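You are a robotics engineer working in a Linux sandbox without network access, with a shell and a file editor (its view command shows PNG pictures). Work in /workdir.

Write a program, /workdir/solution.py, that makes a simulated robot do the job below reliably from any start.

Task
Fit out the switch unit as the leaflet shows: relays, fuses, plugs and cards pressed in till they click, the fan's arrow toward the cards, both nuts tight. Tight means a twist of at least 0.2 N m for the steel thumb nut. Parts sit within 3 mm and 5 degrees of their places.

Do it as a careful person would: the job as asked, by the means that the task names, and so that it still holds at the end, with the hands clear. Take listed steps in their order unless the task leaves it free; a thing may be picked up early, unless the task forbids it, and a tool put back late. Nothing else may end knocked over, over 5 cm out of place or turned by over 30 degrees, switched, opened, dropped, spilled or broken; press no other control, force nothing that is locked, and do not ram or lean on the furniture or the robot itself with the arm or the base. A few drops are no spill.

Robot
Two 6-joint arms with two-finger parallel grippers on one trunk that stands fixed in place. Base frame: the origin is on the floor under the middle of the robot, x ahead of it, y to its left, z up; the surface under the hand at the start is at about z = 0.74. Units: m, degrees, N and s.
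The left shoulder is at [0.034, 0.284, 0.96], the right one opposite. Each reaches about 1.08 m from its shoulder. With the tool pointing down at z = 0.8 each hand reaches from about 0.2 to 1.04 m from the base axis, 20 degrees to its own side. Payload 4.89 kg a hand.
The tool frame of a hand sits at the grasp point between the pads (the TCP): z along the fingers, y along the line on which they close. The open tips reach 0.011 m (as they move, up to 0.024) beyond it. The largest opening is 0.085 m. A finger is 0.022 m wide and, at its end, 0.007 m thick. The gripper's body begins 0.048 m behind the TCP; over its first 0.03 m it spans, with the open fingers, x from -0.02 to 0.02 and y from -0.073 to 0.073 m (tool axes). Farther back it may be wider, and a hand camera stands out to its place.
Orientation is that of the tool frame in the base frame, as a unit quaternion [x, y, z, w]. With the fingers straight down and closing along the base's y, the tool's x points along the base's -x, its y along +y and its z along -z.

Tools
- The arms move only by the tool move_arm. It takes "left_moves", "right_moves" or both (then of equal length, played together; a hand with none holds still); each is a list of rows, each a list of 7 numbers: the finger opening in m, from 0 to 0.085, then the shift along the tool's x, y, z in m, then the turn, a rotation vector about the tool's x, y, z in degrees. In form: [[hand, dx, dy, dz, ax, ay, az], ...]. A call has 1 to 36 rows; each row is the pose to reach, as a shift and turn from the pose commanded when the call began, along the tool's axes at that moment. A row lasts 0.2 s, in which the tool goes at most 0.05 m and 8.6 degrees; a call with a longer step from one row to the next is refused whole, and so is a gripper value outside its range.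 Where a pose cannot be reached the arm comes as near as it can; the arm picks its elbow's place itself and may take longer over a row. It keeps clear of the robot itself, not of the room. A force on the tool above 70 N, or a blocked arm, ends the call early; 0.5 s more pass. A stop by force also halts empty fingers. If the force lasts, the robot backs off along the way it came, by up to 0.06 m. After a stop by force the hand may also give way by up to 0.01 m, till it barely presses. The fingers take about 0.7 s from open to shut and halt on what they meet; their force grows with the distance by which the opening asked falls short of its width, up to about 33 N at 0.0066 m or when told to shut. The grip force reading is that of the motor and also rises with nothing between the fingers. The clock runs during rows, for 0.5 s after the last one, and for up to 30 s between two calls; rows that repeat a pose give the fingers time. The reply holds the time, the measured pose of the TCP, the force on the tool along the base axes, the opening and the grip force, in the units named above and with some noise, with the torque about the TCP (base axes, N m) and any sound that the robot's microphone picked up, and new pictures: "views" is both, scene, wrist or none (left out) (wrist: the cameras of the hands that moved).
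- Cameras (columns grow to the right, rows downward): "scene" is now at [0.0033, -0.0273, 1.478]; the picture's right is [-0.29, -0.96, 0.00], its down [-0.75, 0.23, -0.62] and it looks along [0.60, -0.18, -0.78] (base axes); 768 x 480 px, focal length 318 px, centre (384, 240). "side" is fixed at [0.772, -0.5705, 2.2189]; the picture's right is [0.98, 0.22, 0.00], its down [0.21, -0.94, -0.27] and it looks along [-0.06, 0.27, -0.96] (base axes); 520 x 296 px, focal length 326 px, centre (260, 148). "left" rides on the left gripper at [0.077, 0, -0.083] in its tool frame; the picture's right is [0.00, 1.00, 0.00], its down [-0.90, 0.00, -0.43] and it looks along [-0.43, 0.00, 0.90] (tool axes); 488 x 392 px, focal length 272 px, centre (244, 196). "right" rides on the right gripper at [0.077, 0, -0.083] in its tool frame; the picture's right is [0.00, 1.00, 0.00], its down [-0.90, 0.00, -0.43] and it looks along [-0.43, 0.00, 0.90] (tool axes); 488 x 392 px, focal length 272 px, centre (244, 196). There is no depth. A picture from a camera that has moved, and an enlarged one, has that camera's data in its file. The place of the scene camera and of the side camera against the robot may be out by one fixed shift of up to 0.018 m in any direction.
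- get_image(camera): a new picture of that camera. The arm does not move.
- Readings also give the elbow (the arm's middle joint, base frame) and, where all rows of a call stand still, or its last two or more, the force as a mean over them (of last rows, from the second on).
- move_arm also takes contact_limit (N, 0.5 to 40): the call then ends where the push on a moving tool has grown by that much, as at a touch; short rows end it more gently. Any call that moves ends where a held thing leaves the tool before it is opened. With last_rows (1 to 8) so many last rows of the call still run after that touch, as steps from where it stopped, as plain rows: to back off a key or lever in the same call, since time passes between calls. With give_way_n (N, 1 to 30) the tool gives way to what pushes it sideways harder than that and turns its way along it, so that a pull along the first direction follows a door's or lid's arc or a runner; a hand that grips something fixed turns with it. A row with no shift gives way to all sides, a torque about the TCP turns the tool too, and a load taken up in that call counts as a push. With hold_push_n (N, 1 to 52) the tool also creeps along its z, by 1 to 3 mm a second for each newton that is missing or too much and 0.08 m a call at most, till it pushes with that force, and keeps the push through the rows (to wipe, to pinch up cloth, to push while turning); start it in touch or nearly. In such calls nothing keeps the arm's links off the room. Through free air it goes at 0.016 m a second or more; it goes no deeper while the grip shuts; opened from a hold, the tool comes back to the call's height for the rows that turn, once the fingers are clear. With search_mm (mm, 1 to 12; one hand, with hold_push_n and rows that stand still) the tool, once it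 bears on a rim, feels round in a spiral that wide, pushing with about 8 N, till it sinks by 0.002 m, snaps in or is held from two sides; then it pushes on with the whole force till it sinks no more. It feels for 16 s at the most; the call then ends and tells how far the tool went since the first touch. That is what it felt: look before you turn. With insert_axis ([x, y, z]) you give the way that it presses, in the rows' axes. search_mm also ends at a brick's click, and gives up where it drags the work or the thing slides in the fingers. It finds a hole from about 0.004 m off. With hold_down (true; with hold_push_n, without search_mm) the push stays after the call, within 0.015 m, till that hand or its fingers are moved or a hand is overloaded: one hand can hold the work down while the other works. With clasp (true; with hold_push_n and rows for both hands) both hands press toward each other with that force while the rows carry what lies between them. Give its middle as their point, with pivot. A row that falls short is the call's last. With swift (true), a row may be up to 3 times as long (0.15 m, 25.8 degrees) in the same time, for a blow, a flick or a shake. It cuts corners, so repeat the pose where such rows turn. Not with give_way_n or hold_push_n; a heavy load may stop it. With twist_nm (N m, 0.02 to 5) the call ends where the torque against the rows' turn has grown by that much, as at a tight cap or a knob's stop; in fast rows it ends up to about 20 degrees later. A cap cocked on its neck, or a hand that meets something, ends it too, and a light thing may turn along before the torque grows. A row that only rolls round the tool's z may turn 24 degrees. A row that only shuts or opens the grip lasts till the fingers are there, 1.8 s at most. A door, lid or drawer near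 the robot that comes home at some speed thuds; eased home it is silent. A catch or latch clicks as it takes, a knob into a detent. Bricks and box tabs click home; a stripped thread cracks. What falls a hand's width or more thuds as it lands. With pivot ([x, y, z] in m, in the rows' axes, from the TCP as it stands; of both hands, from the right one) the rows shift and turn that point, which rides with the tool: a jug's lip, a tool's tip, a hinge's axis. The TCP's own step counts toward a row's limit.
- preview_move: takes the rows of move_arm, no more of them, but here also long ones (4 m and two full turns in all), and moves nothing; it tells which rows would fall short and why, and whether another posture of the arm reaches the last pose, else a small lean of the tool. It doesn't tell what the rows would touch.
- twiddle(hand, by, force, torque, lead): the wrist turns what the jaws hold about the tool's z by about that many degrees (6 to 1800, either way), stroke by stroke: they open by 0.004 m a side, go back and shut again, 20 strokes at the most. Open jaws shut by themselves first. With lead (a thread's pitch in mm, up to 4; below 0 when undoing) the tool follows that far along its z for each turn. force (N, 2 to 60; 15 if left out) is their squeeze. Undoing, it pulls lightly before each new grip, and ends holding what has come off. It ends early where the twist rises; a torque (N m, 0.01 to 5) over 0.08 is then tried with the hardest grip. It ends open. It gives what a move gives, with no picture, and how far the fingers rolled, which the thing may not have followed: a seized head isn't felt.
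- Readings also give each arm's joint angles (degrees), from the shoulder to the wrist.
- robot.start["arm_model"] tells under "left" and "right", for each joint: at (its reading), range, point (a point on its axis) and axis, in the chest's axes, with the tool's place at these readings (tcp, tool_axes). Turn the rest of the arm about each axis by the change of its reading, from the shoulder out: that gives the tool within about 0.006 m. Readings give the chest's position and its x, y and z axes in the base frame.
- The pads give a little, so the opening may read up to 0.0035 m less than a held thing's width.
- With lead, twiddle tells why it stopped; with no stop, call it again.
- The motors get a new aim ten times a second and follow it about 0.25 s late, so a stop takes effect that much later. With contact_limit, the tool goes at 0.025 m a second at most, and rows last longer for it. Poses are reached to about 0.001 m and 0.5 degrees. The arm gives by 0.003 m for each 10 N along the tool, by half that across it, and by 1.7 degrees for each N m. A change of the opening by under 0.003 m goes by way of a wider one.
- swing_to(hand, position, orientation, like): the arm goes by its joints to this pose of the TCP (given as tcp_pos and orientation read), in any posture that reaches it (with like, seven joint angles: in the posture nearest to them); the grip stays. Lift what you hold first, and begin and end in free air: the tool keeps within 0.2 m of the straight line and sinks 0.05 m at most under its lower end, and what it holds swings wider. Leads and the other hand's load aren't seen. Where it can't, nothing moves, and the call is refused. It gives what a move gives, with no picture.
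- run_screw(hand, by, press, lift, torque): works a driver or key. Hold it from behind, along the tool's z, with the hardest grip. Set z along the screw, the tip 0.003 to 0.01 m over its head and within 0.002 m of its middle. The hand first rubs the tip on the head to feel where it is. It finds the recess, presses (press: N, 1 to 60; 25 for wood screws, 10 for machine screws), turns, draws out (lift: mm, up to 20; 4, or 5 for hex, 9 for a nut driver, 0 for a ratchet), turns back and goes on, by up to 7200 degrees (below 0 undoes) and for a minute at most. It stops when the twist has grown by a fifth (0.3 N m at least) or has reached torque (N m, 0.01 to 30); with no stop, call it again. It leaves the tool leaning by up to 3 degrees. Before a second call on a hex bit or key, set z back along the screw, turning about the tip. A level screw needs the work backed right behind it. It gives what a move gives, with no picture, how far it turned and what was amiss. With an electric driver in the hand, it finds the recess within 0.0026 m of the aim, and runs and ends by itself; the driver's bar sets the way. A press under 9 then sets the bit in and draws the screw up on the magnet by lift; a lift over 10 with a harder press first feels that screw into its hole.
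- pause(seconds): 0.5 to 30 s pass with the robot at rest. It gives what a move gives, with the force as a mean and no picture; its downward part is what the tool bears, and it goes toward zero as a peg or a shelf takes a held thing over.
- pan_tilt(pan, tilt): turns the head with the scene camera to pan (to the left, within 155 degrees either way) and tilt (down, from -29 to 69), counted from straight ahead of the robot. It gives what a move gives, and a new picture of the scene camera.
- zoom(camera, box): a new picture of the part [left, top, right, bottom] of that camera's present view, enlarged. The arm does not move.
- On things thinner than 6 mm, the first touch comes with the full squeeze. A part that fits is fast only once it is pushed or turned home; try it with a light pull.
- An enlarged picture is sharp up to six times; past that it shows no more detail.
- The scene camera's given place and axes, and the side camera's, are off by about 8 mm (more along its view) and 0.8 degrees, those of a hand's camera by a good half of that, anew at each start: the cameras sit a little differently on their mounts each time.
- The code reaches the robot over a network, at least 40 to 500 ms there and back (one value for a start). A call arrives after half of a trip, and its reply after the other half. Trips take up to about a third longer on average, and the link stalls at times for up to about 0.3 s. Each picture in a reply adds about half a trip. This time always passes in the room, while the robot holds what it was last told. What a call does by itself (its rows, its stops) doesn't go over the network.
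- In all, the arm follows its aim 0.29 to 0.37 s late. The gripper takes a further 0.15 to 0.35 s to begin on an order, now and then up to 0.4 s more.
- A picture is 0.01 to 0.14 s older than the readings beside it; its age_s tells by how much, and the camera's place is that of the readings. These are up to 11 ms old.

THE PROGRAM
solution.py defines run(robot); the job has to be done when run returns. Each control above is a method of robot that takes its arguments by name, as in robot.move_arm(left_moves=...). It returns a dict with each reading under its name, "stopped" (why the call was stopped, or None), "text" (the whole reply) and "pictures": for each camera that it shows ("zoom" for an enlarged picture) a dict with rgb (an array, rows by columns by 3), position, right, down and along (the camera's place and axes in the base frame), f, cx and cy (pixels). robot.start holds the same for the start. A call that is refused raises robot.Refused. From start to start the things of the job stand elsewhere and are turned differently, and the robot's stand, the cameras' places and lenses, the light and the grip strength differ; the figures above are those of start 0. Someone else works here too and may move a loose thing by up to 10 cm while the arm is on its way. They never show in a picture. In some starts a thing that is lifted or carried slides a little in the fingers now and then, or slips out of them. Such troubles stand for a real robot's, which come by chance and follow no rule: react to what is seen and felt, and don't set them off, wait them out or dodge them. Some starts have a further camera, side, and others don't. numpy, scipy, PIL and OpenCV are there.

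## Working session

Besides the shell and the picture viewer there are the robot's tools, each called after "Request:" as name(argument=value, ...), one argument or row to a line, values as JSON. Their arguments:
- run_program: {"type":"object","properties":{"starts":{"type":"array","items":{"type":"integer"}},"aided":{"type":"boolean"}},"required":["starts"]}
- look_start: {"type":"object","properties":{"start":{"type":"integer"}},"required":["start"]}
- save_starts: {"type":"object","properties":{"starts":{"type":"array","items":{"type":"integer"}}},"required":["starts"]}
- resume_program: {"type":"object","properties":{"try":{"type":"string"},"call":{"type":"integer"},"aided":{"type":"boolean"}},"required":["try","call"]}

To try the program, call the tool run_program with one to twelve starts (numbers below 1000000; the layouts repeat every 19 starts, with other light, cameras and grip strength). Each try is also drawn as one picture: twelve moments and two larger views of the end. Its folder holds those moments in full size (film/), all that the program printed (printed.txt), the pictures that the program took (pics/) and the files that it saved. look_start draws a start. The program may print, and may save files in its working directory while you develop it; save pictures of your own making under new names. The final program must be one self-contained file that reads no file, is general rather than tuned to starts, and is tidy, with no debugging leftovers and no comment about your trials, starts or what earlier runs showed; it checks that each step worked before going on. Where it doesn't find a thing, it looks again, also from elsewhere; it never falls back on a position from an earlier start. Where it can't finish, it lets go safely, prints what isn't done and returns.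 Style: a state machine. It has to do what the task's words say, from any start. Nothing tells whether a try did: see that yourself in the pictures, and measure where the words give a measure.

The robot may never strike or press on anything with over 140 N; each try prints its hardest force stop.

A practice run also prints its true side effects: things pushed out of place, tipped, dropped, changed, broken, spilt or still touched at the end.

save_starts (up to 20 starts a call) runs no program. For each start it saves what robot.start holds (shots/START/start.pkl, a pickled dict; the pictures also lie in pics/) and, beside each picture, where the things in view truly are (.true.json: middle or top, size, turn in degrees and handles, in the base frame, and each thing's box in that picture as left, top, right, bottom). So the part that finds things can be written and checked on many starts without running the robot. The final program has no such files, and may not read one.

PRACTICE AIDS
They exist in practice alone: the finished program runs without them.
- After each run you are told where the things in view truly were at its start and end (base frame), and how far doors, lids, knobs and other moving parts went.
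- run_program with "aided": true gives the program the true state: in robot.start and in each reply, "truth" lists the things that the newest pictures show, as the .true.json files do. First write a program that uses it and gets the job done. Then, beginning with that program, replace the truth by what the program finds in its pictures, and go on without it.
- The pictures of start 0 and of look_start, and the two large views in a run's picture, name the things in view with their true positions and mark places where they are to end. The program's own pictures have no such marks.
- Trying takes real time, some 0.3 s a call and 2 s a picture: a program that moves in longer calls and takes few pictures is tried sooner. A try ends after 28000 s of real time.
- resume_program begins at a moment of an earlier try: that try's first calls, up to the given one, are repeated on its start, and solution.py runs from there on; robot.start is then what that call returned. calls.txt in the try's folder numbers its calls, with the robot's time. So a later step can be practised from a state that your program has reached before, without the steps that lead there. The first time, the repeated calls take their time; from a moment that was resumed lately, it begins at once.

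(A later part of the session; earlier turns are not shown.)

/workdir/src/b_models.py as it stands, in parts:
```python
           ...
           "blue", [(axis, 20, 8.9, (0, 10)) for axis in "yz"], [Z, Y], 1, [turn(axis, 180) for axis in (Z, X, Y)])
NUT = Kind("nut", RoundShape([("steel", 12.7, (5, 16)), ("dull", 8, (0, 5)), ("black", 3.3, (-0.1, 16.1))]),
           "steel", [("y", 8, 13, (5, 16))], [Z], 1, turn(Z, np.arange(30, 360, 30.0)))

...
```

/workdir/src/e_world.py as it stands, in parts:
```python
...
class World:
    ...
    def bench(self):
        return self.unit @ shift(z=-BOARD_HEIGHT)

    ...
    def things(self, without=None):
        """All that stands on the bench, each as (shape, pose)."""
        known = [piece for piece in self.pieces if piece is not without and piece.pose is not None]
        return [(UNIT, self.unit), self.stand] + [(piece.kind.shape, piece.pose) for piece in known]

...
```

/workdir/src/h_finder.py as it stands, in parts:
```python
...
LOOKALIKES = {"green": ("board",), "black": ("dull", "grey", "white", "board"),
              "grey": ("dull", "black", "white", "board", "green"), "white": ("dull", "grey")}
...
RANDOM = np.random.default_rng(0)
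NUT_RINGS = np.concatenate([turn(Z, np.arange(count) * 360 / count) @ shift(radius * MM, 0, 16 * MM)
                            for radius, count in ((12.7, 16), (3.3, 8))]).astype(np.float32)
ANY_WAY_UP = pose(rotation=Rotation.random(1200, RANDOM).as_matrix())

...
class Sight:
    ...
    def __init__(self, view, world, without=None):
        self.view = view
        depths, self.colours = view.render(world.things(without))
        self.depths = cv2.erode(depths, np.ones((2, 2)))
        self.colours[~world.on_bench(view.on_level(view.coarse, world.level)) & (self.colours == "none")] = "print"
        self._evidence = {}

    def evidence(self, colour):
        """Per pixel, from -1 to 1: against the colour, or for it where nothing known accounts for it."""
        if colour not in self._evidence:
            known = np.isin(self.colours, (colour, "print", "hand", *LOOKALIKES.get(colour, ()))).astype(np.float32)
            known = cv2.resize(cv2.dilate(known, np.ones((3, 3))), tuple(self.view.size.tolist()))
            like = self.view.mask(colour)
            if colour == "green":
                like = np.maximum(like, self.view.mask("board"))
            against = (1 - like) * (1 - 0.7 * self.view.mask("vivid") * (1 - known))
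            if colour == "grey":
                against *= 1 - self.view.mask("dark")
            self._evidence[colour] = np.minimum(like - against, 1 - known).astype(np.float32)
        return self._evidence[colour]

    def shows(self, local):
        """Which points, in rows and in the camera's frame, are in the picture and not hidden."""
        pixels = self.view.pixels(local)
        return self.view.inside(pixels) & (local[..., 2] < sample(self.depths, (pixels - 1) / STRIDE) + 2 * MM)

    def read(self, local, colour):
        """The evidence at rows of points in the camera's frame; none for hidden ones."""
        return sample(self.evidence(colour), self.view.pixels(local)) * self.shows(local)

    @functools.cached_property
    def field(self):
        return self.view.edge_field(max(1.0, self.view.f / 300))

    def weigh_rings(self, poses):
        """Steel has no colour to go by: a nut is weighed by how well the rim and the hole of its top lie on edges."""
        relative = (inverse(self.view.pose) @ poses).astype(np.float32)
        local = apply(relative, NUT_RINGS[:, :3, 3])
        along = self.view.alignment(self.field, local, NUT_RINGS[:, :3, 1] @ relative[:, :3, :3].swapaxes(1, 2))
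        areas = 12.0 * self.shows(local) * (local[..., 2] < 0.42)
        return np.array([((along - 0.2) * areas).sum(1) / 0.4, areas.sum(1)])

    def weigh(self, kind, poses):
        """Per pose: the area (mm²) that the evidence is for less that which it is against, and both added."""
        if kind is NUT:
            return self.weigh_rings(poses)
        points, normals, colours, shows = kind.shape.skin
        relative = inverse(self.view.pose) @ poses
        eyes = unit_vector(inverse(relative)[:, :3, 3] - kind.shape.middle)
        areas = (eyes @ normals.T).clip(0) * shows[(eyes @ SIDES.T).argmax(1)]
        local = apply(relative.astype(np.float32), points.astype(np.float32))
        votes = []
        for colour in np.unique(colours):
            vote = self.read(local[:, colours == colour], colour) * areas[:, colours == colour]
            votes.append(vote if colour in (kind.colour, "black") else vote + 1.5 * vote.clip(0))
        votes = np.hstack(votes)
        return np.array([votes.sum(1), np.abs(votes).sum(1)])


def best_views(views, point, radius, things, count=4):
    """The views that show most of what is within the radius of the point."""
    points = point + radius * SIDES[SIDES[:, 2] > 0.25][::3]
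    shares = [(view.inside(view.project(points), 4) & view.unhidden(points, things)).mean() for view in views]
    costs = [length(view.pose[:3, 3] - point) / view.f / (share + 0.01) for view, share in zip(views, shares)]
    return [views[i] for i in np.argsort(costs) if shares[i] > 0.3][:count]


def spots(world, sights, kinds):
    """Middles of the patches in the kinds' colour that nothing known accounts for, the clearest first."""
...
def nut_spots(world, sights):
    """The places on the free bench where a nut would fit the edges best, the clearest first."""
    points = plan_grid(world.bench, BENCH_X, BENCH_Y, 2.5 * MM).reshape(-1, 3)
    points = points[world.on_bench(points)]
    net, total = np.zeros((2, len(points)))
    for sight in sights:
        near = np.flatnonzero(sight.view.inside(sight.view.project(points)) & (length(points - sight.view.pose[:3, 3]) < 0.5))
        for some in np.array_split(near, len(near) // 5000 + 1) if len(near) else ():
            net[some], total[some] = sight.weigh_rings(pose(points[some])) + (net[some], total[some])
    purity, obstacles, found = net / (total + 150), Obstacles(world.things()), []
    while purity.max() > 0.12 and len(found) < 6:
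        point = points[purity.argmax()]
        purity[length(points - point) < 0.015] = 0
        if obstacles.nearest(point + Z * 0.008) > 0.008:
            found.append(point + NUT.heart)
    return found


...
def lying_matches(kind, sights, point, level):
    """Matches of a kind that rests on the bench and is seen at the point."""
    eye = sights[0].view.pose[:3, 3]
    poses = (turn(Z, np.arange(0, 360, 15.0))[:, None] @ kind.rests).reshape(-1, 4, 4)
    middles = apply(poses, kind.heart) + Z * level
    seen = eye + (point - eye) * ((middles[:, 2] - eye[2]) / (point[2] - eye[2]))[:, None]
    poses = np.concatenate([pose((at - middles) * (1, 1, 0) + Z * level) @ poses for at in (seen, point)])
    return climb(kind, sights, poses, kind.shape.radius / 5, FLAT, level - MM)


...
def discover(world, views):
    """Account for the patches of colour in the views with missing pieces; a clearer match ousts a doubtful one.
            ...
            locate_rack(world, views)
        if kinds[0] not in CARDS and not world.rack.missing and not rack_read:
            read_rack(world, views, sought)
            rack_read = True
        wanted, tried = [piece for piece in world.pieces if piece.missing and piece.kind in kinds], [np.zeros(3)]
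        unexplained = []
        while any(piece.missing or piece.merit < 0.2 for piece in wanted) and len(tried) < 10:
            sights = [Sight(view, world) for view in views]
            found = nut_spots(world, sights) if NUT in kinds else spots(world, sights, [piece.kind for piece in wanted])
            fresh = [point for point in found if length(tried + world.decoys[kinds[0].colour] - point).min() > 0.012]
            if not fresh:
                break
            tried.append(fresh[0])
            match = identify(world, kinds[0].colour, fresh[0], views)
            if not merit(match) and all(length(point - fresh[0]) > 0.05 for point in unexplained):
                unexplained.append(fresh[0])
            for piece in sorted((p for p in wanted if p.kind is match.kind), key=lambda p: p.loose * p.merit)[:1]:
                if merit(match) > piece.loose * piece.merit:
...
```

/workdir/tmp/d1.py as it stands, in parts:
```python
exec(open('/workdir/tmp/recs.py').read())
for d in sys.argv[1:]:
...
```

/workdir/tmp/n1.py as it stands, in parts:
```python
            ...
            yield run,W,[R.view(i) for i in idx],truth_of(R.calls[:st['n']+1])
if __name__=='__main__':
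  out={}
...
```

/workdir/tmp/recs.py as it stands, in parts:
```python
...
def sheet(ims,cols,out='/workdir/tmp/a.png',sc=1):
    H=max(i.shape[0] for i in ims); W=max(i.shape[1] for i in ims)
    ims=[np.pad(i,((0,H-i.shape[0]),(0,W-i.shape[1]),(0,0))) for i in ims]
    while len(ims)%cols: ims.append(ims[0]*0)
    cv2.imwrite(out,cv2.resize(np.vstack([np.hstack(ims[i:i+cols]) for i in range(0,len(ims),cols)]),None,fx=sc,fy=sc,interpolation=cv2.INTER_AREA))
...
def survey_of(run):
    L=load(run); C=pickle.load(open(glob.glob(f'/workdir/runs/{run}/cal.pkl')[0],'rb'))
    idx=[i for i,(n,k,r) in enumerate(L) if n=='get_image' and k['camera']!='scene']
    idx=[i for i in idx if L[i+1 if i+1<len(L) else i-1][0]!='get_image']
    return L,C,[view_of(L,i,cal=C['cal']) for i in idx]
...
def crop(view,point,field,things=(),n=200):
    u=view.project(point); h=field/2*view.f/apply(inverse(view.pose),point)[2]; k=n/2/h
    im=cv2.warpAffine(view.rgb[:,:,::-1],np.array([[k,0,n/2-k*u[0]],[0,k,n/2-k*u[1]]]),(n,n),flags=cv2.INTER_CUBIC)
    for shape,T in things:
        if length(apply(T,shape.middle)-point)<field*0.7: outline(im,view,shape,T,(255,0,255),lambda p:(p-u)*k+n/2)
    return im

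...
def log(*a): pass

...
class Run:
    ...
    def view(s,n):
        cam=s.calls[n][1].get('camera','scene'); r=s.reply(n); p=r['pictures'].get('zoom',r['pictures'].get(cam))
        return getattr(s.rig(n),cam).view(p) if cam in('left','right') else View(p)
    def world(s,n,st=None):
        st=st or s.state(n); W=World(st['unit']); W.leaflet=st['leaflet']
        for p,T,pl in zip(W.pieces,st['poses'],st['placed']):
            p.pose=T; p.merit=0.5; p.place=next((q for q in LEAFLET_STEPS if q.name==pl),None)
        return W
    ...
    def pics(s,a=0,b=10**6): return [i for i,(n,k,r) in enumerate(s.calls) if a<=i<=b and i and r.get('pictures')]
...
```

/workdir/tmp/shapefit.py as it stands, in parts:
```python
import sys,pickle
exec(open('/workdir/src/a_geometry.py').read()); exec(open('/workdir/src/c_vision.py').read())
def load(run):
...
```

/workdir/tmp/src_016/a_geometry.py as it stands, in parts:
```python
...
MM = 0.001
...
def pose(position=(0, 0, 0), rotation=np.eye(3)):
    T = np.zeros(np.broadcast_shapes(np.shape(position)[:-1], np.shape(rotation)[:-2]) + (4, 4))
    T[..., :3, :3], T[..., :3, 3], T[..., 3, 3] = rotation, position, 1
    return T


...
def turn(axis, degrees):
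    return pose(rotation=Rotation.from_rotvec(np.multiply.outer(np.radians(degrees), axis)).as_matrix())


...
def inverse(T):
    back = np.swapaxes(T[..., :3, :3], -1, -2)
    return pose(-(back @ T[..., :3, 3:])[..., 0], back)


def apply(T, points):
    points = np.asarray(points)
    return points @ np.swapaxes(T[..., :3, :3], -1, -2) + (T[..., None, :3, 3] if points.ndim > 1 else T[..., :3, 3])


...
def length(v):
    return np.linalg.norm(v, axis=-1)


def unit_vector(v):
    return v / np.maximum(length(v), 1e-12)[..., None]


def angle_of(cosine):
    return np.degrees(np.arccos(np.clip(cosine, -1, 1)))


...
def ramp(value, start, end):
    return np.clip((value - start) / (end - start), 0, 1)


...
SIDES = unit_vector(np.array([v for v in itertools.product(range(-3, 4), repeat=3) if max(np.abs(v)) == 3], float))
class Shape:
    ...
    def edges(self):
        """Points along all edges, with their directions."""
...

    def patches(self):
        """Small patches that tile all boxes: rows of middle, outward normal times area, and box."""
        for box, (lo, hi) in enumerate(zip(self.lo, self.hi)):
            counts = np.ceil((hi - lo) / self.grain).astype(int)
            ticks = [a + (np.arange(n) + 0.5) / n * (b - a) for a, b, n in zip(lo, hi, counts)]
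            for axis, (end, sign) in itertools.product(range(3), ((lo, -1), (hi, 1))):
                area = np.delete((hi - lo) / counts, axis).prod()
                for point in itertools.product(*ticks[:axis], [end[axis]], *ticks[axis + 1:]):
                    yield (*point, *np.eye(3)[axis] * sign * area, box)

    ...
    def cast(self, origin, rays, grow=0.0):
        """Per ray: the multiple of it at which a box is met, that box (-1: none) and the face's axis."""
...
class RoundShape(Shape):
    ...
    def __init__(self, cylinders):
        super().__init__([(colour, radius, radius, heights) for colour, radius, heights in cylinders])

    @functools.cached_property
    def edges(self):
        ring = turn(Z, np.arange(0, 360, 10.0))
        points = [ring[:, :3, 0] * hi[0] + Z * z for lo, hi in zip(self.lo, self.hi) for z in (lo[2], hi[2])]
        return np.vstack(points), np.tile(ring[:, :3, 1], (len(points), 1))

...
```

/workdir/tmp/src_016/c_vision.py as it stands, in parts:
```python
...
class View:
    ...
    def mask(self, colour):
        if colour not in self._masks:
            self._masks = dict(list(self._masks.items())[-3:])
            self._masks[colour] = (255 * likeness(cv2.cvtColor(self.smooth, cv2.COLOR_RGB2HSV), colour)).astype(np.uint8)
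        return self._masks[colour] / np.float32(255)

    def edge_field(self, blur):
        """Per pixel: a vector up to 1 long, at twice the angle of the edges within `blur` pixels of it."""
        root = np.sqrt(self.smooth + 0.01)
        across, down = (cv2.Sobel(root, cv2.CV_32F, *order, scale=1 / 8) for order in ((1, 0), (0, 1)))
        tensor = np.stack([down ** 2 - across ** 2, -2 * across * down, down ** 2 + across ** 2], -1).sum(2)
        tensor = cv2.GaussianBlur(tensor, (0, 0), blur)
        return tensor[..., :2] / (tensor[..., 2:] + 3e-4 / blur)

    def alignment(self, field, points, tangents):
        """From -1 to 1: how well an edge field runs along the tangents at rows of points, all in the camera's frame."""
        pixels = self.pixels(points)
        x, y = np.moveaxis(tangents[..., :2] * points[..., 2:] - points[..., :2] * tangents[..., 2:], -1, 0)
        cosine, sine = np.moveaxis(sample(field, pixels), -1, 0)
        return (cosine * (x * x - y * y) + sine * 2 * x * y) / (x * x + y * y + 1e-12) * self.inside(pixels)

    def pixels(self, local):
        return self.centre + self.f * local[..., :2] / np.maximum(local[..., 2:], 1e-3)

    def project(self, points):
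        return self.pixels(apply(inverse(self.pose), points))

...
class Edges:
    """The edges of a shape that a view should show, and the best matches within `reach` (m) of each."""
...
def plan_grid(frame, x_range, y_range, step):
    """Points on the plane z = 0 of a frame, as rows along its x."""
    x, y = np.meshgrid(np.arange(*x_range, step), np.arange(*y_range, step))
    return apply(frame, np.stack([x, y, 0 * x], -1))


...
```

Request:
run_program(
  starts=[7,8,9,10,11,13],
  aided=true,
)

```text
start 7: the program ran to its end; ended at 274 s after 135 calls; force stops 0; side effects: none; picture: runs/021_start7/film.png
truly, at the start (base frame, m): black fan cassette middle [0.461, -0.505, 0.77], turned 57.0 degrees; grey air filter middle [0.698, -0.417, 0.774], turned -101.0 degrees; blue retaining bar middle [0.613, -0.424, 0.745], turned -84.0 degrees; orange relay middle [0.707, 0.408, 0.763], turned -1.0 degrees; blue relay middle [0.364, 0.171, 0.763], turned -80.0 degrees; orange relay middle [0.854, 0.276, 0.763], turned 163.0 degrees; blue relay middle [0.542, -0.048, 0.763], turned 72.0 degrees; orange blade fuse middle [0.449, 0.102, 0.744], turned -51.0 degrees; red blade fuse middle [0.442, 0.277, 0.744], turned 119.0 degrees; yellow blade fuse middle [0.816, 0.1, 0.744], turned -123.0 degrees; blue blade fuse middle [0.477, -0.029, 0.744], turned -102.0 degrees; long link plug middle [0.802, 0.217, 0.758], turned -66.0 degrees; short link plug middle [0.628, 0.145, 0.758], turned -44.0 degrees; medium link plug middle [0.789, 0.267, 0.758], turned 76.0 degrees; red plug-in card middle [0.712, -0.344, 0.789], turned -101.0 degrees; white plug-in card middle [0.705, -0.381, 0.789], turned -101.0 degrees
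truly, at the end (base frame, m): black fan cassette middle [0.461, -0.505, 0.77], turned 57.0 degrees; grey air filter middle [0.698, -0.417, 0.774], turned -101.0 degrees; blue retaining bar middle [0.613, -0.424, 0.745], turned -84.0 degrees; orange relay middle [0.707, 0.408, 0.763], turned -1.0 degrees; blue relay middle [0.364, 0.171, 0.763], turned -80.0 degrees; orange relay middle [0.854, 0.276, 0.763], turned 163.0 degrees; blue relay middle [0.542, -0.048, 0.763], turned 72.0 degrees; orange blade fuse middle [0.449, 0.102, 0.744], turned -51.0 degrees; red blade fuse middle [0.442, 0.277, 0.744], turned 119.0 degrees; yellow blade fuse middle [0.816, 0.1, 0.744], turned -123.0 degrees; blue blade fuse middle [0.477, -0.029, 0.744], turned -102.0 degrees; long link plug middle [0.802, 0.217, 0.758], turned -66.0 degrees; short link plug middle [0.628, 0.145, 0.758], turned -44.0 degrees; medium link plug middle [0.789, 0.267, 0.758], turned 76.0 degrees; red plug-in card middle [0.712, -0.344, 0.789], turned -101.0 degrees; white plug-in card middle [0.705, -0.381, 0.789], turned -101.0 degrees
left nut: slipped
left nut: slipped
left nut: slipped
not done: left nut

start 8: the program ran to its end; ended at 243 s after 138 calls; force stops 0; side effects: none; picture: runs/021_start8/film.png
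truly, at the start (base frame, m): black fan cassette middle [0.517, -0.059, 0.77], turned 178.0 degrees; grey air filter middle [0.776, -0.45, 0.774], turned -69.0 degrees; blue retaining bar middle [0.801, -0.515, 0.745], turned -177.0 degrees; orange relay middle [0.664, 0.144, 0.754], turned -92.0 degrees; blue relay middle [0.822, 0.141, 0.763], turned -97.0 degrees; orange relay middle [0.467, 0.068, 0.763], turned 154.0 degrees; blue relay middle [0.948, 0.127, 0.763], turned -113.0 degrees; orange blade fuse middle [0.601, 0.144, 0.744], turned 176.0 degrees; red blade fuse middle [0.46, 0.012, 0.744], turned 35.0 degrees; yellow blade fuse middle [0.511, 0.411, 0.744], turned -45.0 degrees; blue blade fuse middle [0.596, 0.333, 0.744], turned 176.0 degrees; long link plug middle [0.562, 0.03, 0.758], turned 116.0 degrees; short link plug middle [0.852, 0.392, 0.758], turned 48.0 degrees; medium link plug middle [0.422, 0.189, 0.758], turned -95.0 degrees; red plug-in card middle [0.75, -0.382, 0.789], turned -69.0 degrees; white plug-in card middle [0.763, -0.416, 0.789], turned -69.0 degrees
truly, at the end (base frame, m): black fan cassette middle [0.517, -0.059, 0.77], turned 178.0 degrees; grey air filter middle [0.776, -0.45, 0.774], turned -69.0 degrees; blue retaining bar middle [0.801, -0.515, 0.745], turned -177.0 degrees; orange relay middle [0.664, 0.144, 0.754], turned -92.0 degrees; blue relay middle [0.822, 0.141, 0.763], turned -97.0 degrees; orange relay middle [0.467, 0.068, 0.763], turned 154.0 degrees; blue relay middle [0.948, 0.127, 0.763], turned -113.0 degrees; orange blade fuse middle [0.601, 0.144, 0.744], turned 176.0 degrees; red blade fuse middle [0.46, 0.012, 0.744], turned 35.0 degrees; yellow blade fuse middle [0.511, 0.411, 0.744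], turned -45.0 degrees; blue blade fuse middle [0.596, 0.333, 0.744], turned 176.0 degrees; long link plug middle [0.562, 0.03, 0.758], turned 116.0 degrees; short link plug middle [0.852, 0.392, 0.758], turned 48.0 degrees; medium link plug middle [0.422, 0.189, 0.758], turned -95.0 degrees; red plug-in card middle [0.75, -0.382, 0.789], turned -69.0 degrees; white plug-in card middle [0.763, -0.416, 0.789], turned -69.0 degrees
left nut: the nut has slipped out
left nut: slipped
left nut: slipped
not done: left nut

start 9: the program ran to its end; ended at 476 s after 250 calls; force stops 0; side effects: none; picture: runs/021_start9/film.png
truly, at the start (base frame, m): black fan cassette middle [0.463, -0.358, 0.77], turned -54.0 degrees; grey air filter middle [0.76, -0.41, 0.774], turned -90.0 degrees; blue retaining bar middle [0.589, -0.44, 0.745], turned -6.0 degrees; orange relay middle [0.873, 0.206, 0.763], turned -22.0 degrees; blue relay middle [0.944, 0.292, 0.763], turned 116.0 degrees; orange relay middle [0.863, 0.428, 0.763], turned -176.0 degrees; blue relay middle [0.594, 0.115, 0.763], turned -99.0 degrees; orange blade fuse middle [0.487, 0.276, 0.744], turned -1.0 degrees; red blade fuse middle [0.449, 0.111, 0.744], turned 64.0 degrees; yellow blade fuse middle [0.876, 0.291, 0.744], turned -161.0 degrees; blue blade fuse middle [0.748, 0.201, 0.744], turned -169.0 degrees; long link plug middle [0.541, 0.07, 0.758], turned 130.0 degrees; short link plug middle [0.556, 0.392, 0.758], turned 55.0 degrees; medium link plug middle [0.579, 0.452, 0.758], turned 155.0 degrees; red plug-in card middle [0.76, -0.337, 0.789], turned -90.0 degrees; white plug-in card middle [0.76, -0.374, 0.789], turned -90.0 degrees
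truly, at the end (base frame, m): black fan cassette middle [0.463, -0.358, 0.77], turned -54.0 degrees; grey air filter middle [0.76, -0.41, 0.774], turned -90.0 degrees; blue retaining bar middle [0.589, -0.44, 0.745], turned -6.0 degrees; orange relay middle [0.873, 0.206, 0.763], turned -22.0 degrees; blue relay middle [0.944, 0.292, 0.763], turned 116.0 degrees; orange relay middle [0.863, 0.428, 0.763], turned -176.0 degrees; blue relay middle [0.594, 0.115, 0.763], turned -99.0 degrees; orange blade fuse middle [0.487, 0.276, 0.744], turned -1.0 degrees; red blade fuse middle [0.449, 0.111, 0.744], turned 64.0 degrees; yellow blade fuse middle [0.876, 0.291, 0.744], turned -161.0 degrees; blue blade fuse middle [0.748, 0.201, 0.744], turned -169.0 degrees; long link plug middle [0.541, 0.07, 0.758], turned 130.0 degrees; short link plug middle [0.556, 0.392, 0.758], turned 55.0 degrees; medium link plug middle [0.579, 0.452, 0.758], turned 155.0 degrees; red plug-in card middle [0.76, -0.337, 0.789], turned -90.0 degrees; white plug-in card middle [0.76, -0.374, 0.789], turned -90.0 degrees
left nut: slipped
left nut: slipped
left nut: slipped
left nut: slipped
left nut: slipped
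left nut: slipped
left nut: slipped
not done: left nut

start 10: the program ran to its end; ended at 383 s after 197 calls; force stops 0; side effects: none; picture: runs/021_start10/film.png
truly, at the start (base frame, m): black fan cassette middle [0.532, -0.115, 0.77], turned -141.0 degrees; grey air filter middle [0.755, -0.373, 0.774], turned -98.0 degrees; blue retaining bar middle [0.586, -0.427, 0.745], turned 179.0 degrees; orange relay middle [0.677, 0.226, 0.759], turned -89.0 degrees; blue relay middle [0.551, 0.223, 0.763], turned -27.0 degrees; orange relay middle [0.942, 0.346, 0.763], turned -155.0 degrees; blue relay middle [0.865, 0.179, 0.763], turned 113.0 degrees; orange blade fuse middle [0.567, 0.341, 0.744], turned 19.0 degrees; red blade fuse middle [0.85, 0.26, 0.744], turned 131.0 degrees; yellow blade fuse middle [0.815, 0.211, 0.744], turned 23.0 degrees; blue blade fuse middle [0.492, 0.28, 0.744], turned 122.0 degrees; long link plug middle [0.847, 0.377, 0.758], turned 56.0 degrees; short link plug middle [0.546, 0.423, 0.758], turned 37.0 degrees; medium link plug middle [0.555, 0.174, 0.758], turned -104.0 degrees; red plug-in card middle [0.765, -0.301, 0.789], turned -98.0 degrees; white plug-in card middle [0.76, -0.337, 0.789], turned -98.0 degrees
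truly, at the end (base frame, m): black fan cassette middle [0.532, -0.115, 0.77], turned -141.0 degrees; grey air filter middle [0.755, -0.373, 0.774], turned -98.0 degrees; blue retaining bar middle [0.586, -0.427, 0.745], turned 179.0 degrees; orange relay middle [0.677, 0.226, 0.759], turned -89.0 degrees; blue relay middle [0.551, 0.223, 0.763], turned -27.0 degrees; orange relay middle [0.942, 0.346, 0.763], turned -155.0 degrees; blue relay middle [0.865, 0.179, 0.763], turned 113.0 degrees; orange blade fuse middle [0.567, 0.341, 0.744], turned 19.0 degrees; red blade fuse middle [0.85, 0.26, 0.744], turned 131.0 degrees; yellow blade fuse middle [0.815, 0.211, 0.744], turned 23.0 degrees; blue blade fuse middle [0.492, 0.28, 0.744], turned 122.0 degrees; long link plug middle [0.847, 0.377, 0.758], turned 56.0 degrees; short link plug middle [0.546, 0.423, 0.758], turned 37.0 degrees; medium link plug middle [0.555, 0.174, 0.758], turned -104.0 degrees; red plug-in card middle [0.765, -0.301, 0.789], turned -98.0 degrees; white plug-in card middle [0.76, -0.337, 0.789], turned -98.0 degrees
left nut: slipped
left nut: slipped
left nut: the fingers have met something
left nut: the fingers have met something
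left nut: slipped
not done: left nut

start 11: the program ran to its end; ended at 270 s after 149 calls; force stops 0; side effects: none; picture: runs/021_start11/film.png
truly, at the start (base frame, m): black fan cassette middle [0.473, -0.107, 0.77], turned 58.0 degrees; grey air filter middle [0.711, -0.369, 0.774], turned -97.0 degrees; blue retaining bar middle [0.438, -0.427, 0.745], turned -11.0 degrees; orange relay middle [0.849, 0.239, 0.763], turned -143.0 degrees; blue relay middle [0.468, 0.264, 0.763], turned -163.0 degrees; orange relay middle [0.581, 0.448, 0.763], turned -116.0 degrees; blue relay middle [0.446, 0.207, 0.763], turned -56.0 degrees; orange blade fuse middle [0.478, 0.016, 0.744], turned 40.0 degrees; red blade fuse middle [0.669, 0.203, 0.747], turned -149.0 degrees; yellow blade fuse middle [0.843, 0.337, 0.744], turned -112.0 degrees; blue blade fuse middle [0.582, 0.202, 0.744], turned -18.0 degrees; long link plug middle [0.878, 0.155, 0.758], turned 52.0 degrees; short link plug middle [0.418, 0.07, 0.758], turned 10.0 degrees; medium link plug middle [0.451, 0.359, 0.758], turned -166.0 degrees; red plug-in card middle [0.72, -0.296, 0.789], turned -97.0 degrees; white plug-in card middle [0.716, -0.333, 0.789], turned -97.0 degrees
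truly, at the end (base frame, m): black fan cassette middle [0.473, -0.107, 0.77], turned 58.0 degrees; grey air filter middle [0.711, -0.369, 0.774], turned -97.0 degrees; blue retaining bar middle [0.438, -0.427, 0.745], turned -11.0 degrees; orange relay middle [0.849, 0.239, 0.763], turned -143.0 degrees; blue relay middle [0.468, 0.264, 0.763], turned -163.0 degrees; orange relay middle [0.581, 0.448, 0.763], turned -116.0 degrees; blue relay middle [0.446, 0.207, 0.763], turned -56.0 degrees; orange blade fuse middle [0.478, 0.016, 0.744], turned 40.0 degrees; red blade fuse middle [0.669, 0.203, 0.747], turned -149.0 degrees; yellow blade fuse middle [0.843, 0.337, 0.744], turned -112.0 degrees; blue blade fuse middle [0.582, 0.202, 0.744], turned -18.0 degrees; long link plug middle [0.878, 0.155, 0.758], turned 52.0 degrees; short link plug middle [0.418, 0.07, 0.758], turned 10.0 degrees; medium link plug middle [0.451, 0.359, 0.758], turned -166.0 degrees; red plug-in card middle [0.72, -0.296, 0.789], turned -97.0 degrees; white plug-in card middle [0.716, -0.333, 0.789], turned -97.0 degrees
left nut: slipped
left nut: slipped
left nut: slipped
not done: left nut

start 13: the program ran to its end; ended at 223 s after 107 calls; force stops 0; side effects: none; picture: runs/021_start13/film.png
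truly, at the start (base frame, m): black fan cassette middle [0.864, -0.381, 0.77], turned -152.0 degrees; grey air filter middle [0.69, -0.417, 0.774], turned -110.0 degrees; blue retaining bar middle [0.417, -0.249, 0.745], turned 104.0 degrees; orange relay middle [0.867, 0.168, 0.763], turned 40.0 degrees; blue relay middle [0.876, 0.231, 0.763], turned 12.0 degrees; orange relay middle [0.524, 0.29, 0.763], turned -125.0 degrees; blue relay middle [0.899, 0.412, 0.763], turned -6.0 degrees; orange blade fuse middle [0.956, 0.175, 0.744], turned -145.0 degrees; red blade fuse middle [0.601, 0.399, 0.744], turned -83.0 degrees; yellow blade fuse middle [0.823, -0.05, 0.744], turned 179.0 degrees; blue blade fuse middle [0.519, 0.093, 0.744], turned -30.0 degrees; long link plug middle [0.507, 0.403, 0.758], turned 125.0 degrees; short link plug middle [0.591, 0.141, 0.758], turned 37.0 degrees; medium link plug middle [0.682, 0.224, 0.747], turned 135.0 degrees; red plug-in card middle [0.715, -0.348, 0.789], turned -110.0 degrees; white plug-in card middle [0.703, -0.383, 0.789], turned -110.0 degrees
truly, at the end (base frame, m): black fan cassette middle [0.864, -0.381, 0.77], turned -152.0 degrees; grey air filter middle [0.69, -0.417, 0.774], turned -110.0 degrees; blue retaining bar middle [0.417, -0.249, 0.745], turned 104.0 degrees; orange relay middle [0.867, 0.168, 0.763], turned 40.0 degrees; blue relay middle [0.876, 0.231, 0.763], turned 12.0 degrees; orange relay middle [0.524, 0.29, 0.763], turned -125.0 degrees; blue relay middle [0.899, 0.412, 0.763], turned -6.0 degrees; orange blade fuse middle [0.956, 0.175, 0.744], turned -145.0 degrees; red blade fuse middle [0.601, 0.399, 0.744], turned -83.0 degrees; yellow blade fuse middle [0.823, -0.05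, 0.744], turned 179.0 degrees; blue blade fuse middle [0.519, 0.093, 0.744], turned -30.0 degrees; long link plug middle [0.507, 0.403, 0.758], turned 125.0 degrees; short link plug middle [0.591, 0.141, 0.758], turned 37.0 degrees; medium link plug middle [0.682, 0.224, 0.747], turned 135.0 degrees; red plug-in card middle [0.715, -0.348, 0.789], turned -110.0 degrees; white plug-in card middle [0.703, -0.383, 0.789], turned -110.0 degrees
left nut: slipped
left nut: the hand has met something
not done: left nut
```

```bash
cd /workdir && export OMP_NUM_THREADS=1 OPENBLAS_NUM_THREADS=1; cat > tmp/k1.py <<'E'
exec(open('/workdir/tmp/recs.py').read())
def sweeps(runs):
    for run in runs:
        R=Run(run); L=open(f'/workdir/runs/{run}/log.txt').read().split('\n'); a=None
        for l in L:
            if not l.startswith('['): continue
            n=int(l[1:l.index(']')])
            if 'DROPPED' in l: at=np.array(l.split('[')[2].strip(']').split(),float)/1000
            if l.endswith('SWEEP'): a=n
            if l.endswith('SWEPT'): yield run,R,a,n,at
if __name__=='__main__':
    ims=[]
    for run,R,a,b,at in sweeps([f'021_start{s}' for s in (7,8,9,10,11,13)]):
        ps=[n for n in R.pics(a,b) if R.calls[n][0]=='get_image']
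        im=R.view(ps[0]).rgb[:,:,::-1].copy(); cv2.putText(im,f'{run[9:]}:{ps[0]}',(4,16),0,0.6,(0,0,255),2); ims.append(im[:300]); print(run,a,b,len(ps),end='; ')
    sheet(ims,4,sc=0.8)
E
python3 tmp/k1.py
```

```text
021_start7 75 79 2; 021_start7 96 100 2; 021_start7 116 130 3; 021_start8 74 80 3; 021_start8 96 102 3; 021_start8 118 132 3; 021_start9 76 82 3; 021_start9 98 104 3; 021_start9 120 130 3; 021_start9 146 152 3; 021_start9 190 204 3; 021_start9 220 234 3; 021_start10 81 93 2; 021_start10 109 123 3; 021_start10 182 196 3; 021_start11 76 80 2; 021_start11 96 100 2; 021_start11 134 140 3; 021_start13 69 83 3; 
```

View /workdir/tmp/a.png

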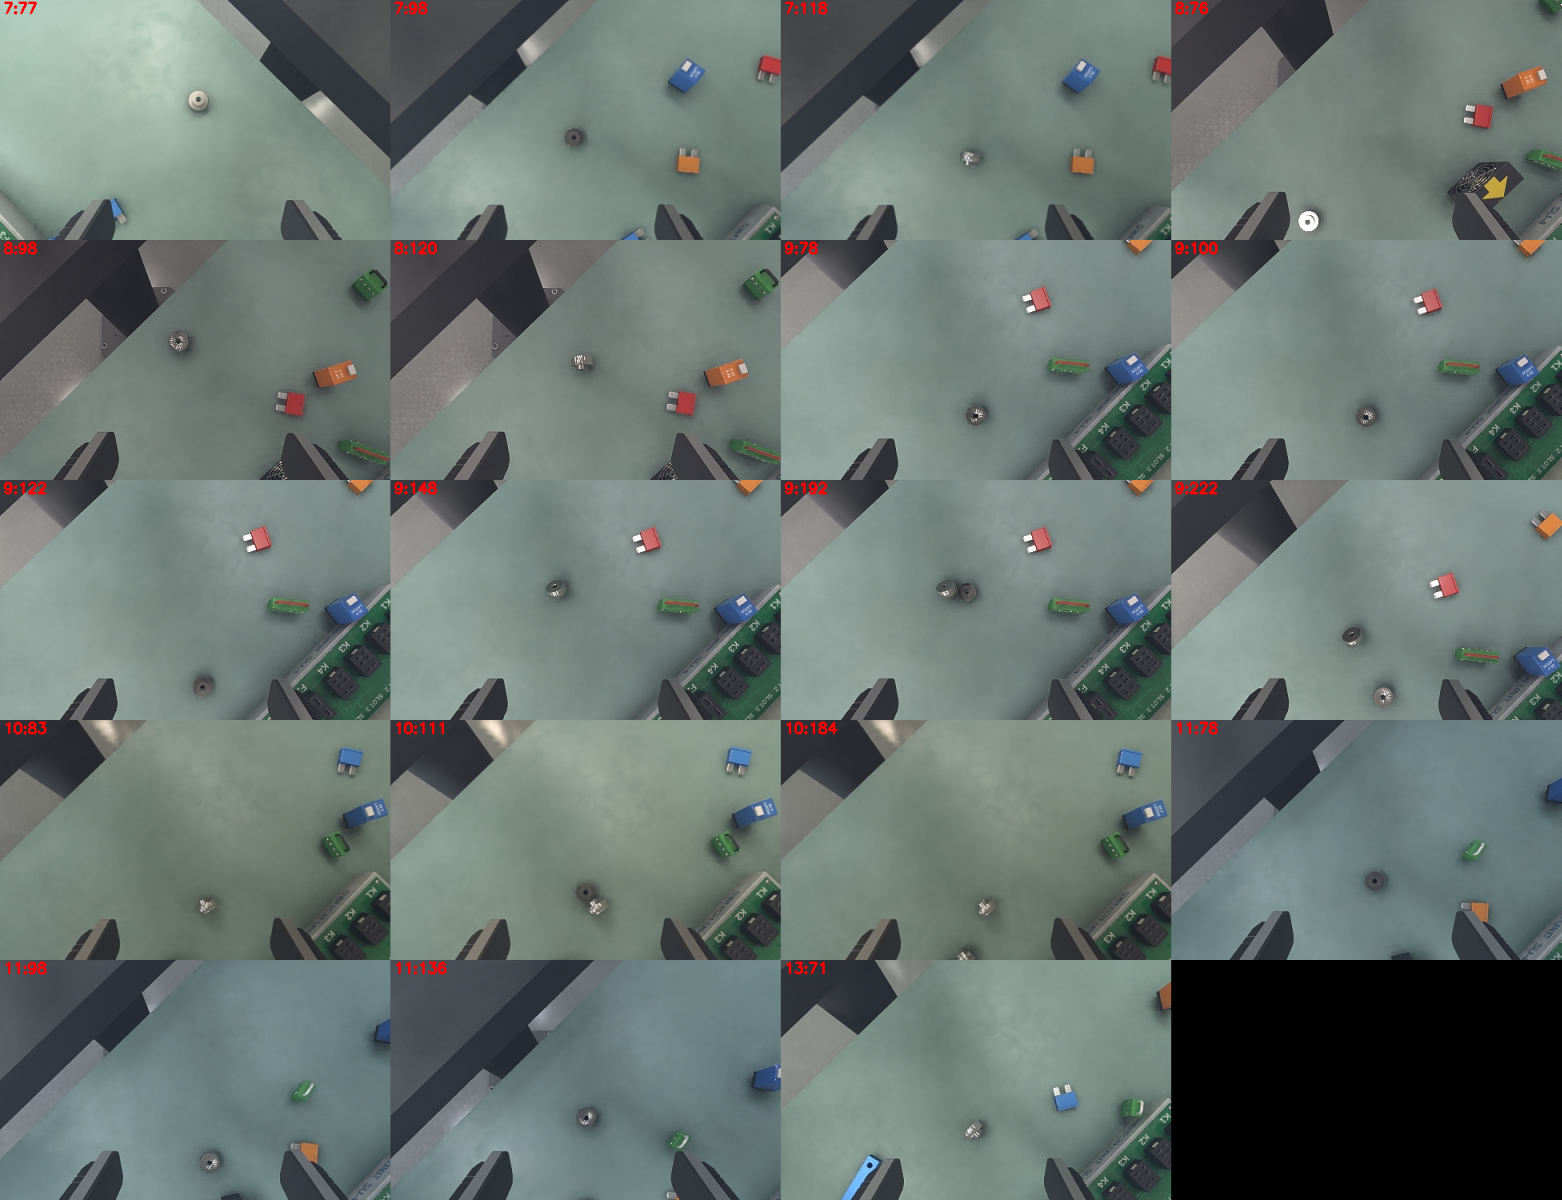

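```bash
cd /workdir && export OMP_NUM_THREADS=1 OPENBLAS_NUM_THREADS=1; cp -r src tmp/src_018 && python3 - <<'E'
p='src/a_geometry.py'; s=open(p).read()
s=s.replace('''        super().__init__([(colour, radius, radius, heights) for colour, radius, heights in cylinders])
''','''        super().__init__([(colour, radius, radius, heights) for colour, radius, heights in cylinders])
        self.points = self.edges[0][::3]
''')
s=s.replace('''    def patches(self):
        for box, (lo, hi) in enumerate(zip(self.lo, self.hi)):
            r, tall, arc''','''    @functools.cached_property
    def contours(self):
        """Points along the rims and flanks, their directions, and which of them mark an edge from each side."""
        rims, flanks = [], []
        for lo, hi in zip(self.lo, self.hi):
            ring = turn(Z, np.linspace(0, 360, int(6 + 800 * hi[0]), endpoint=False))
            rims += [(T[:3, 0] * hi[0] + Z * z, T[:3, 1]) for T in ring for z in (lo[2], hi[2])]
            flanks += [(out * hi[0] + Z * z, Z) for out in turn(Z, np.arange(0, 360, 15.0))[:, :3, 0]
                       for z in np.arange(lo[2] + 2.5 * MM, hi[2], 6 * MM)]
        points, tangents = np.array(rims + flanks, np.float32).swapaxes(0, 1)
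        shows = np.array([self.cast(eye, points - eye, -0.05 * MM)[0] > 0.999 for eye in self.middle + SIDES])
        grazing = np.abs(unit_vector(SIDES[:, :2] + 1e-9) @ unit_vector(points[:, :2]).T) < 0.135
        shows &= (tangents[:, 2] == 0) | grazing & (np.abs(SIDES[:, 2:]) < 0.75)
        keep = shows.any(0)
        return points[keep], tangents[keep], shows[:, keep]

    def patches(self):
        for box, (lo, hi) in enumerate(zip(self.lo, self.hi)):
            r, tall, arc''')
open(p,'w').write(s)

p='src/b_models.py'; s=open(p).read()
s=s.replace('''"steel", [("y", 8, 13, (5, 16))], [Z], 1, turn(Z, np.arange(30, 360, 30.0)))''','''"steel", [("y", 8, 13, (5, 16))], [Z, X, -Z, (0.73, 0, 0.68)], 2, turn(Z, np.arange(30, 360, 30.0)))''')
s=s.replace('''("dull", 8, (0, 5)), ("black", 3.3''','''("chrome", 8, (0, 5)), ("black", 3.3''') if 0 else s
open(p,'w').write(s)

p='src/h_finder.py'; s=open(p).read()
a=s.index('NUT_RINGS = '); b=s.index('ANY_WAY_UP')
s=s[:a]+s[b:]
a=s.index('    def weigh_rings'); b=s.index('        points, normals, colours, shows = kind.shape.skin')
s=s[:a]+'''    def weigh_contours(self, shape, poses):
        """Steel has no colour to go by: a nut is weighed by how well its rims and flanks lie on edges."""
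        points, tangents, shows = shape.contours
        relative = (inverse(self.view.pose) @ poses).astype(np.float32)
        shows = shows[((inverse(relative)[:, :3, 3] - shape.middle) @ SIDES.T).argmax(1)]
        some = shows.any(0)
        local = apply(relative, points[some])
        along = self.view.alignment(self.field, local, tangents[some] @ relative[:, :3, :3].swapaxes(1, 2))
        areas = 12.0 * shows[:, some] * self.shows(local) * (local[..., 2] < 0.42)
        return np.array([((along - 0.2) * areas).sum(1) / 0.4, areas.sum(1)])

    def weigh(self, kind, poses):
        """Per pose: the area (mm²) that the evidence is for less that which it is against, and both added."""
        if kind is NUT:
            return self.weigh_contours(kind.shape, poses)
'''+s[b:]
s=s.replace("sight.weigh_rings(pose(points[some]))","sight.weigh(NUT, pose(points[some]))")
open(p,'w').write(s)
E
sed -n '/^def levelled/,/^def wrap/p' src/a_geometry.py; cat > tmp/k2.py <<'E'
__name__='x'
exec(open('/workdir/tmp/k1.py').read())
pts,tg,sh=NUT.shape.contours
print(len(pts),[ (np.round(SIDES[i],2).tolist(),int(sh[i].sum())) for i in np.argsort(SIDES[:,2])[::30]], np.round(NUT.rests[:,2,3]*1000,1))
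E
python3 tmp/k2.py
```

```text
def levelled(up):
    """The shortest turn that brings the direction `up` upright."""
    axis = np.cross(up, Z)
    return turn(unit_vector(axis) if length(axis) > 1e-9 else X, angle_of(unit_vector(np.asarray(up, float))[2]))


def wrap(degrees):
144 [([0.0, 0.0, -1.0], 48), ([0.23, -0.69, -0.69], 55), ([-0.8, -0.27, -0.53], 54), ([0.8, 0.53, -0.27], 53), ([-0.71, -0.71, 0.0], 56), ([-0.49, 0.73, 0.49], 41), ([-0.43, 0.64, 0.64], 39), ([0.3, 0.3, 0.9], 33)] [ 0.1 12.7 16.1  5.9]
```

```bash
cd /workdir && export OMP_NUM_THREADS=1 OPENBLAS_NUM_THREADS=1; cat > tmp/k2.py <<'E'
__name__='x'
exec(open('/workdir/tmp/k1.py').read())
ims=[]
for i,(run,R,a,b,at) in enumerate(sweeps([f'021_start{s}' for s in (7,8,9,10,11,13)])):
    if i not in (1,2,3,9,12,15,18,5): continue
    ps=[n for n in R.pics(a,b) if R.calls[n][0]=='get_image']
    v=R.view(ps[0]); f=v.edge_field(1.0); busy=cv2.GaussianBlur(length(f),(0,0),3)
    im=cv2.applyColorMap((np.clip(busy/0.6,0,1)*255).astype(np.uint8),cv2.COLORMAP_JET); ims.append(im[:300]); print(run,np.round(np.percentile(busy,[10,50,70]),3))
sheet(ims,4,sc=0.7)
E
python3 tmp/k2.py
```

```text
021_start7 [0.004 0.011 0.047]
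021_start7 [0.004 0.011 0.044]
021_start8 [0.005 0.013 0.064]
021_start8 [0.005 0.015 0.071]
021_start9 [0.005 0.017 0.143]
021_start10 [0.005 0.019 0.108]
021_start11 [0.005 0.017 0.056]
021_start13 [0.005 0.017 0.075]
```

View /workdir/tmp/a.png

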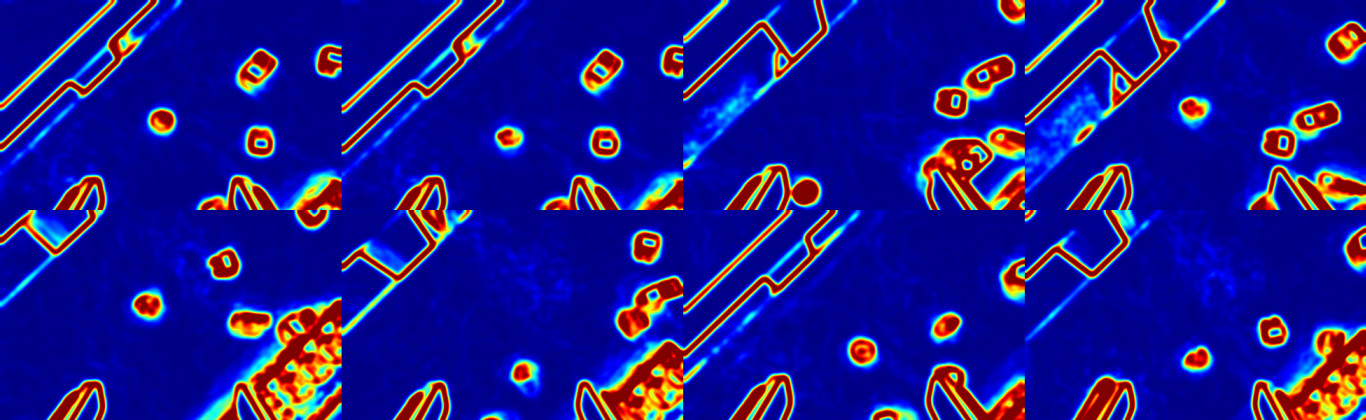

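```bash
cd /workdir && export OMP_NUM_THREADS=1 OPENBLAS_NUM_THREADS=1; python3 - <<'E'
p='src/h_finder.py'; s=open(p).read()
a=s.index('    def evidence(self, colour):'); b=s.index('    def shows(self, local)')
s=s[:a]+'''    def evidence(self, colour):
        """Per pixel, from -1 to 1: against the colour, or for it where nothing known accounts for it.

        Steel has no colour to go by; what speaks for it is a cluster of edges on the smooth bench.
        """
        if colour not in self._evidence:
            if colour == "steel":
                known = self.spread(self.colours != "none", 5)
                votes = 2 * ramp(cv2.GaussianBlur(length(self.field), (0, 0), self.view.f / 90), 0.25, 0.4) - 1
            else:
                known = self.spread(np.isin(self.colours, (colour, "print", "hand", *LOOKALIKES.get(colour, ()))), 3)
                like = np.maximum(self.view.mask(colour), self.view.mask("board") if colour == "green" else 0)
                against = (1 - like) * (1 - 0.7 * self.view.mask("vivid") * (1 - known))
                votes = like - against * (1 - self.view.mask("dark") if colour == "grey" else 1)
            self._evidence[colour] = np.minimum(votes, 1 - known).astype(np.float32)
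        return self._evidence[colour]

    def spread(self, cells, size):
        """A mask of cells, grown to squares of this size, as one of pixels."""
        return cv2.resize(cv2.dilate(cells.astype(np.float32), np.ones((size, size))), tuple(self.view.size.tolist()))

'''+s[b:]
s=s.replace('''        """Steel has no colour to go by: a nut is weighed by how well its rims and flanks lie on edges."""''','''        """A nut is weighed by how well its rims and flanks lie on edges."""''')
s=s.replace('''            found = nut_spots(world, sights) if NUT in kinds else spots(world, sights, [piece.kind for piece in wanted])
''','''            found = (nut_spots(world, sights) if NUT in kinds else []) + spots(world, sights, [piece.kind for piece in wanted])
''')
s=s.replace('''    poses = np.concatenate([pose((at - middles) * (1, 1, 0) + Z * level) @ poses for at in (seen, point)])
''','''    starts = plan_grid(pose(point), (-0.006, 0.007), (-0.006, 0.007), 2 * MM).reshape(-1, 3) if kind is NUT else (seen, point)
    poses = np.concatenate([pose((at - middles) * (1, 1, 0) + Z * level) @ poses for at in starts])
''')
open(p,'w').write(s)
E
cat > tmp/k2.py <<'E'
__name__='x'
exec(open('/workdir/tmp/k1.py').read())
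import time
def rest_of(T): return int(angle_of(T[2,2]))
ims=[]
def log(tag,*a):
    if tag=='steel': m=a[1]; print('    ',np.round(apply(inverse(W.bench),a[0])*1000),m.kind and f'p{m.purity:.2f} q{m.quality:.2f} tilt {rest_of(m.pose)}',[(rest_of(x.pose),int(x.area)) for x in sorted(a[2],key=lambda m:-m.area)[:4]])
for run,R,a,b,at in sweeps([f'021_start{s}' for s in (7,8,9,10,11,13)]):
    ps=[n for n in R.pics(a,b) if R.calls[n][0]=='get_image']; views=[R.view(n) for n in ps]
    W=R.world(a); nuts=[p for p in W.parts if p.kind is NUT and p.missing]
    print(run,a,len(nuts)); t=time.process_time(); discover(W,views)
    for p in nuts:
        if p.loose:
            vs=best_views(views,p.heart,0.01,W.things(p))[:1]
            for v in vs:
                im=crop(v,p.heart,0.06); u=v.project(p.heart); h=0.03*v.f/apply(inverse(v.pose),p.heart)[2]
                e=Edges(v,NUT.shape,p.pose,MM,[])
                for q in (e.start-u)*100/h+100: cv2.circle(im,tuple(q.astype(int)),1,(255,0,255),-1)
                cv2.putText(im,f'{run[9:]}:{a} {rest_of(p.pose)}',(4,16),0,0.5,(0,0,255),1); ims.append(im)
sheet(ims,7)
E
python3 tmp/k2.py | cut -c1-130
```

```text
021_start7 75 1
     [   5. -360.   10.] p0.73 q0.64 tilt 179 [(180, 1114), (0, 1015), (47, 686)]
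021_start7 96 1
     [ -62. -337.   10.] p0.54 q0.61 tilt 47 [(47, 682), (47, 638), (179, 43)]
021_start7 116 1
     [-242. -287.   10.] p0.41 q0.29 tilt 89 [(89, 219), (89, 138), (180, 133)]
     [ -45. -320.   18.] p0.18 q0.46 tilt 47 [(47, 302), (47, 258), (47, 252), (166, 206)]
     [-197. -292.   12.] p0.30 q0.49 tilt 125 [(126, 570), (14, 513), (166, 490), (47, 417)]
     [-153. -188.   15.] p0.35 q0.54 tilt 90 [(47, 540), (89, 443), (36, 385), (180, 374)]
021_start8 74 1
     [ 190. -302.   10.] p0.98 q0.65 tilt 179 [(180, 1388), (0, 1212)]
021_start8 96 1
     [ -15. -405.   10.] p0.78 q0.64 tilt 0 [(0, 1157), (47, 646), (180, -551)]
021_start8 118 1
     [  -6. -371.   20.] p0.19 q0.42 tilt 47 [(47, 340), (89, 264), (47, 187), (25, 176)]
     [-211. -283.   17.] None [(47, -12), (0, -62), (47, -152)]
     [ -61. -150.   25.] p0.35 q0.49 tilt 89 [(89, 262), (89, 220), (0, 170)]
021_start9 76 1
     [  60. -202.   10.] p0.85 q0.70 tilt 0 [(0, 1077), (47, 926), (180, -705)]
021_start9 98 1
     [  63. -205.   10.] p0.84 q0.70 tilt 0 [(0, 1060), (47, 882), (179, -613)]
021_start9 120 1
     [  83. -167.   10.] p0.44 q0.58 tilt 47 [(47, 565), (0, 335), (180, 288)]
021_start9 146 1
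     [  25. -295.   10.] p0.57 q0.61 tilt 47 [(47, 1004), (43, 672), (133, 583), (0, 567)]
021_start9 190 2
     [  10. -272.   10.] p0.93 q0.73 tilt 0 [(0, 1380), (47, 1091), (180, 938)]
     [  25. -295.   10.] p0.60 q0.61 tilt 47 [(47, 1091), (43, 1036), (135, 891), (0, 639)]
021_start9 220 2
     [  53. -210.   10.] p0.80 q0.69 tilt 0 [(0, 872), (47, 653), (180, -58)]
     [  25. -295.   10.] p0.64 q0.61 tilt 47 [(47, 1058), (179, 114)]
021_start10 81 1
     [   3. -215.   10.] p0.22 q0.47 tilt 47 [(47, 293), (0, 245), (47, 190)]
     [-152. -156.   16.] p0.36 q0.27 tilt 47 [(47, 240), (47, 149), (0, 87)]
     [-208. -142.   19.] p0.39 q0.31 tilt 0 [(0, 211), (47, 177), (180, 116)]
021_start10 109 2
     [  -2. -237.   10.] p0.65 q0.60 tilt 0 [(0, 825), (179, 737), (47, 703)]
     [-245. -137.   10.] p0.63 q0.06 tilt 89 [(89, 319), (89, 254), (89, 226)]
     [   2. -213.   21.] p0.22 q0.64 tilt 85 [(84, 441), (47, 342), (97, 243), (50, 224)]
     [-156. -158.   14.] p0.42 q0.59 tilt 52 [(62, 757), (14, 447), (47, 441), (0, 438)]
021_start10 182 2
     [   3. -212.   10.] p0.29 q0.60 tilt 80 [(71, 364), (47, 320), (0, 311), (47, 272)]
     [  65. -185.   10.] p0.31 q0.59 tilt 89 [(89, 496), (47, 344), (47, 274)]
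     [-205. -149.   14.] p0.49 q0.48 tilt 24 [(180, 524), (162, 483), (30, 464), (115, 456)]
     [-155. -158.   13.] p0.50 q0.54 tilt 59 [(59, 900), (0, 487), (47, 416), (124, 383)]
021_start11 76 1
     [  48. -300.   10.] p0.82 q0.66 tilt 0 [(0, 810), (47, 793), (179, -247)]
021_start11 96 1
     [  78. -258.   10.] p0.64 q0.63 tilt 0 [(0, 630), (47, 615), (47, 507)]
021_start11 134 1
     [ -10. -340.   10.] p0.89 q0.64 tilt 0 [(0, 1231), (47, 957), (180, -621)]
021_start13 69 1
     [  30. -245.   10.] p0.15 q0.71 tilt 90 [(89, 327), (47, 323), (61, 300), (136, 271)]
     [  24. -241.   21.] p0.15 q0.70 tilt 90 [(63, 342), (89, 329), (47, 308), (101, 302)]
     [ 166. -288.   17.] p0.25 q0.19 tilt 89 [(89, 249), (89, 57), (47, -66)]
     [-260. -172.   15.] p0.34 q0.47 tilt 47 [(47, 326), (47, 91), (47, 76)]
     [-228.  -84.   12.] p0.31 q0.50 tilt 47 [(47, 253), (47, -33), (89, -52)]
```

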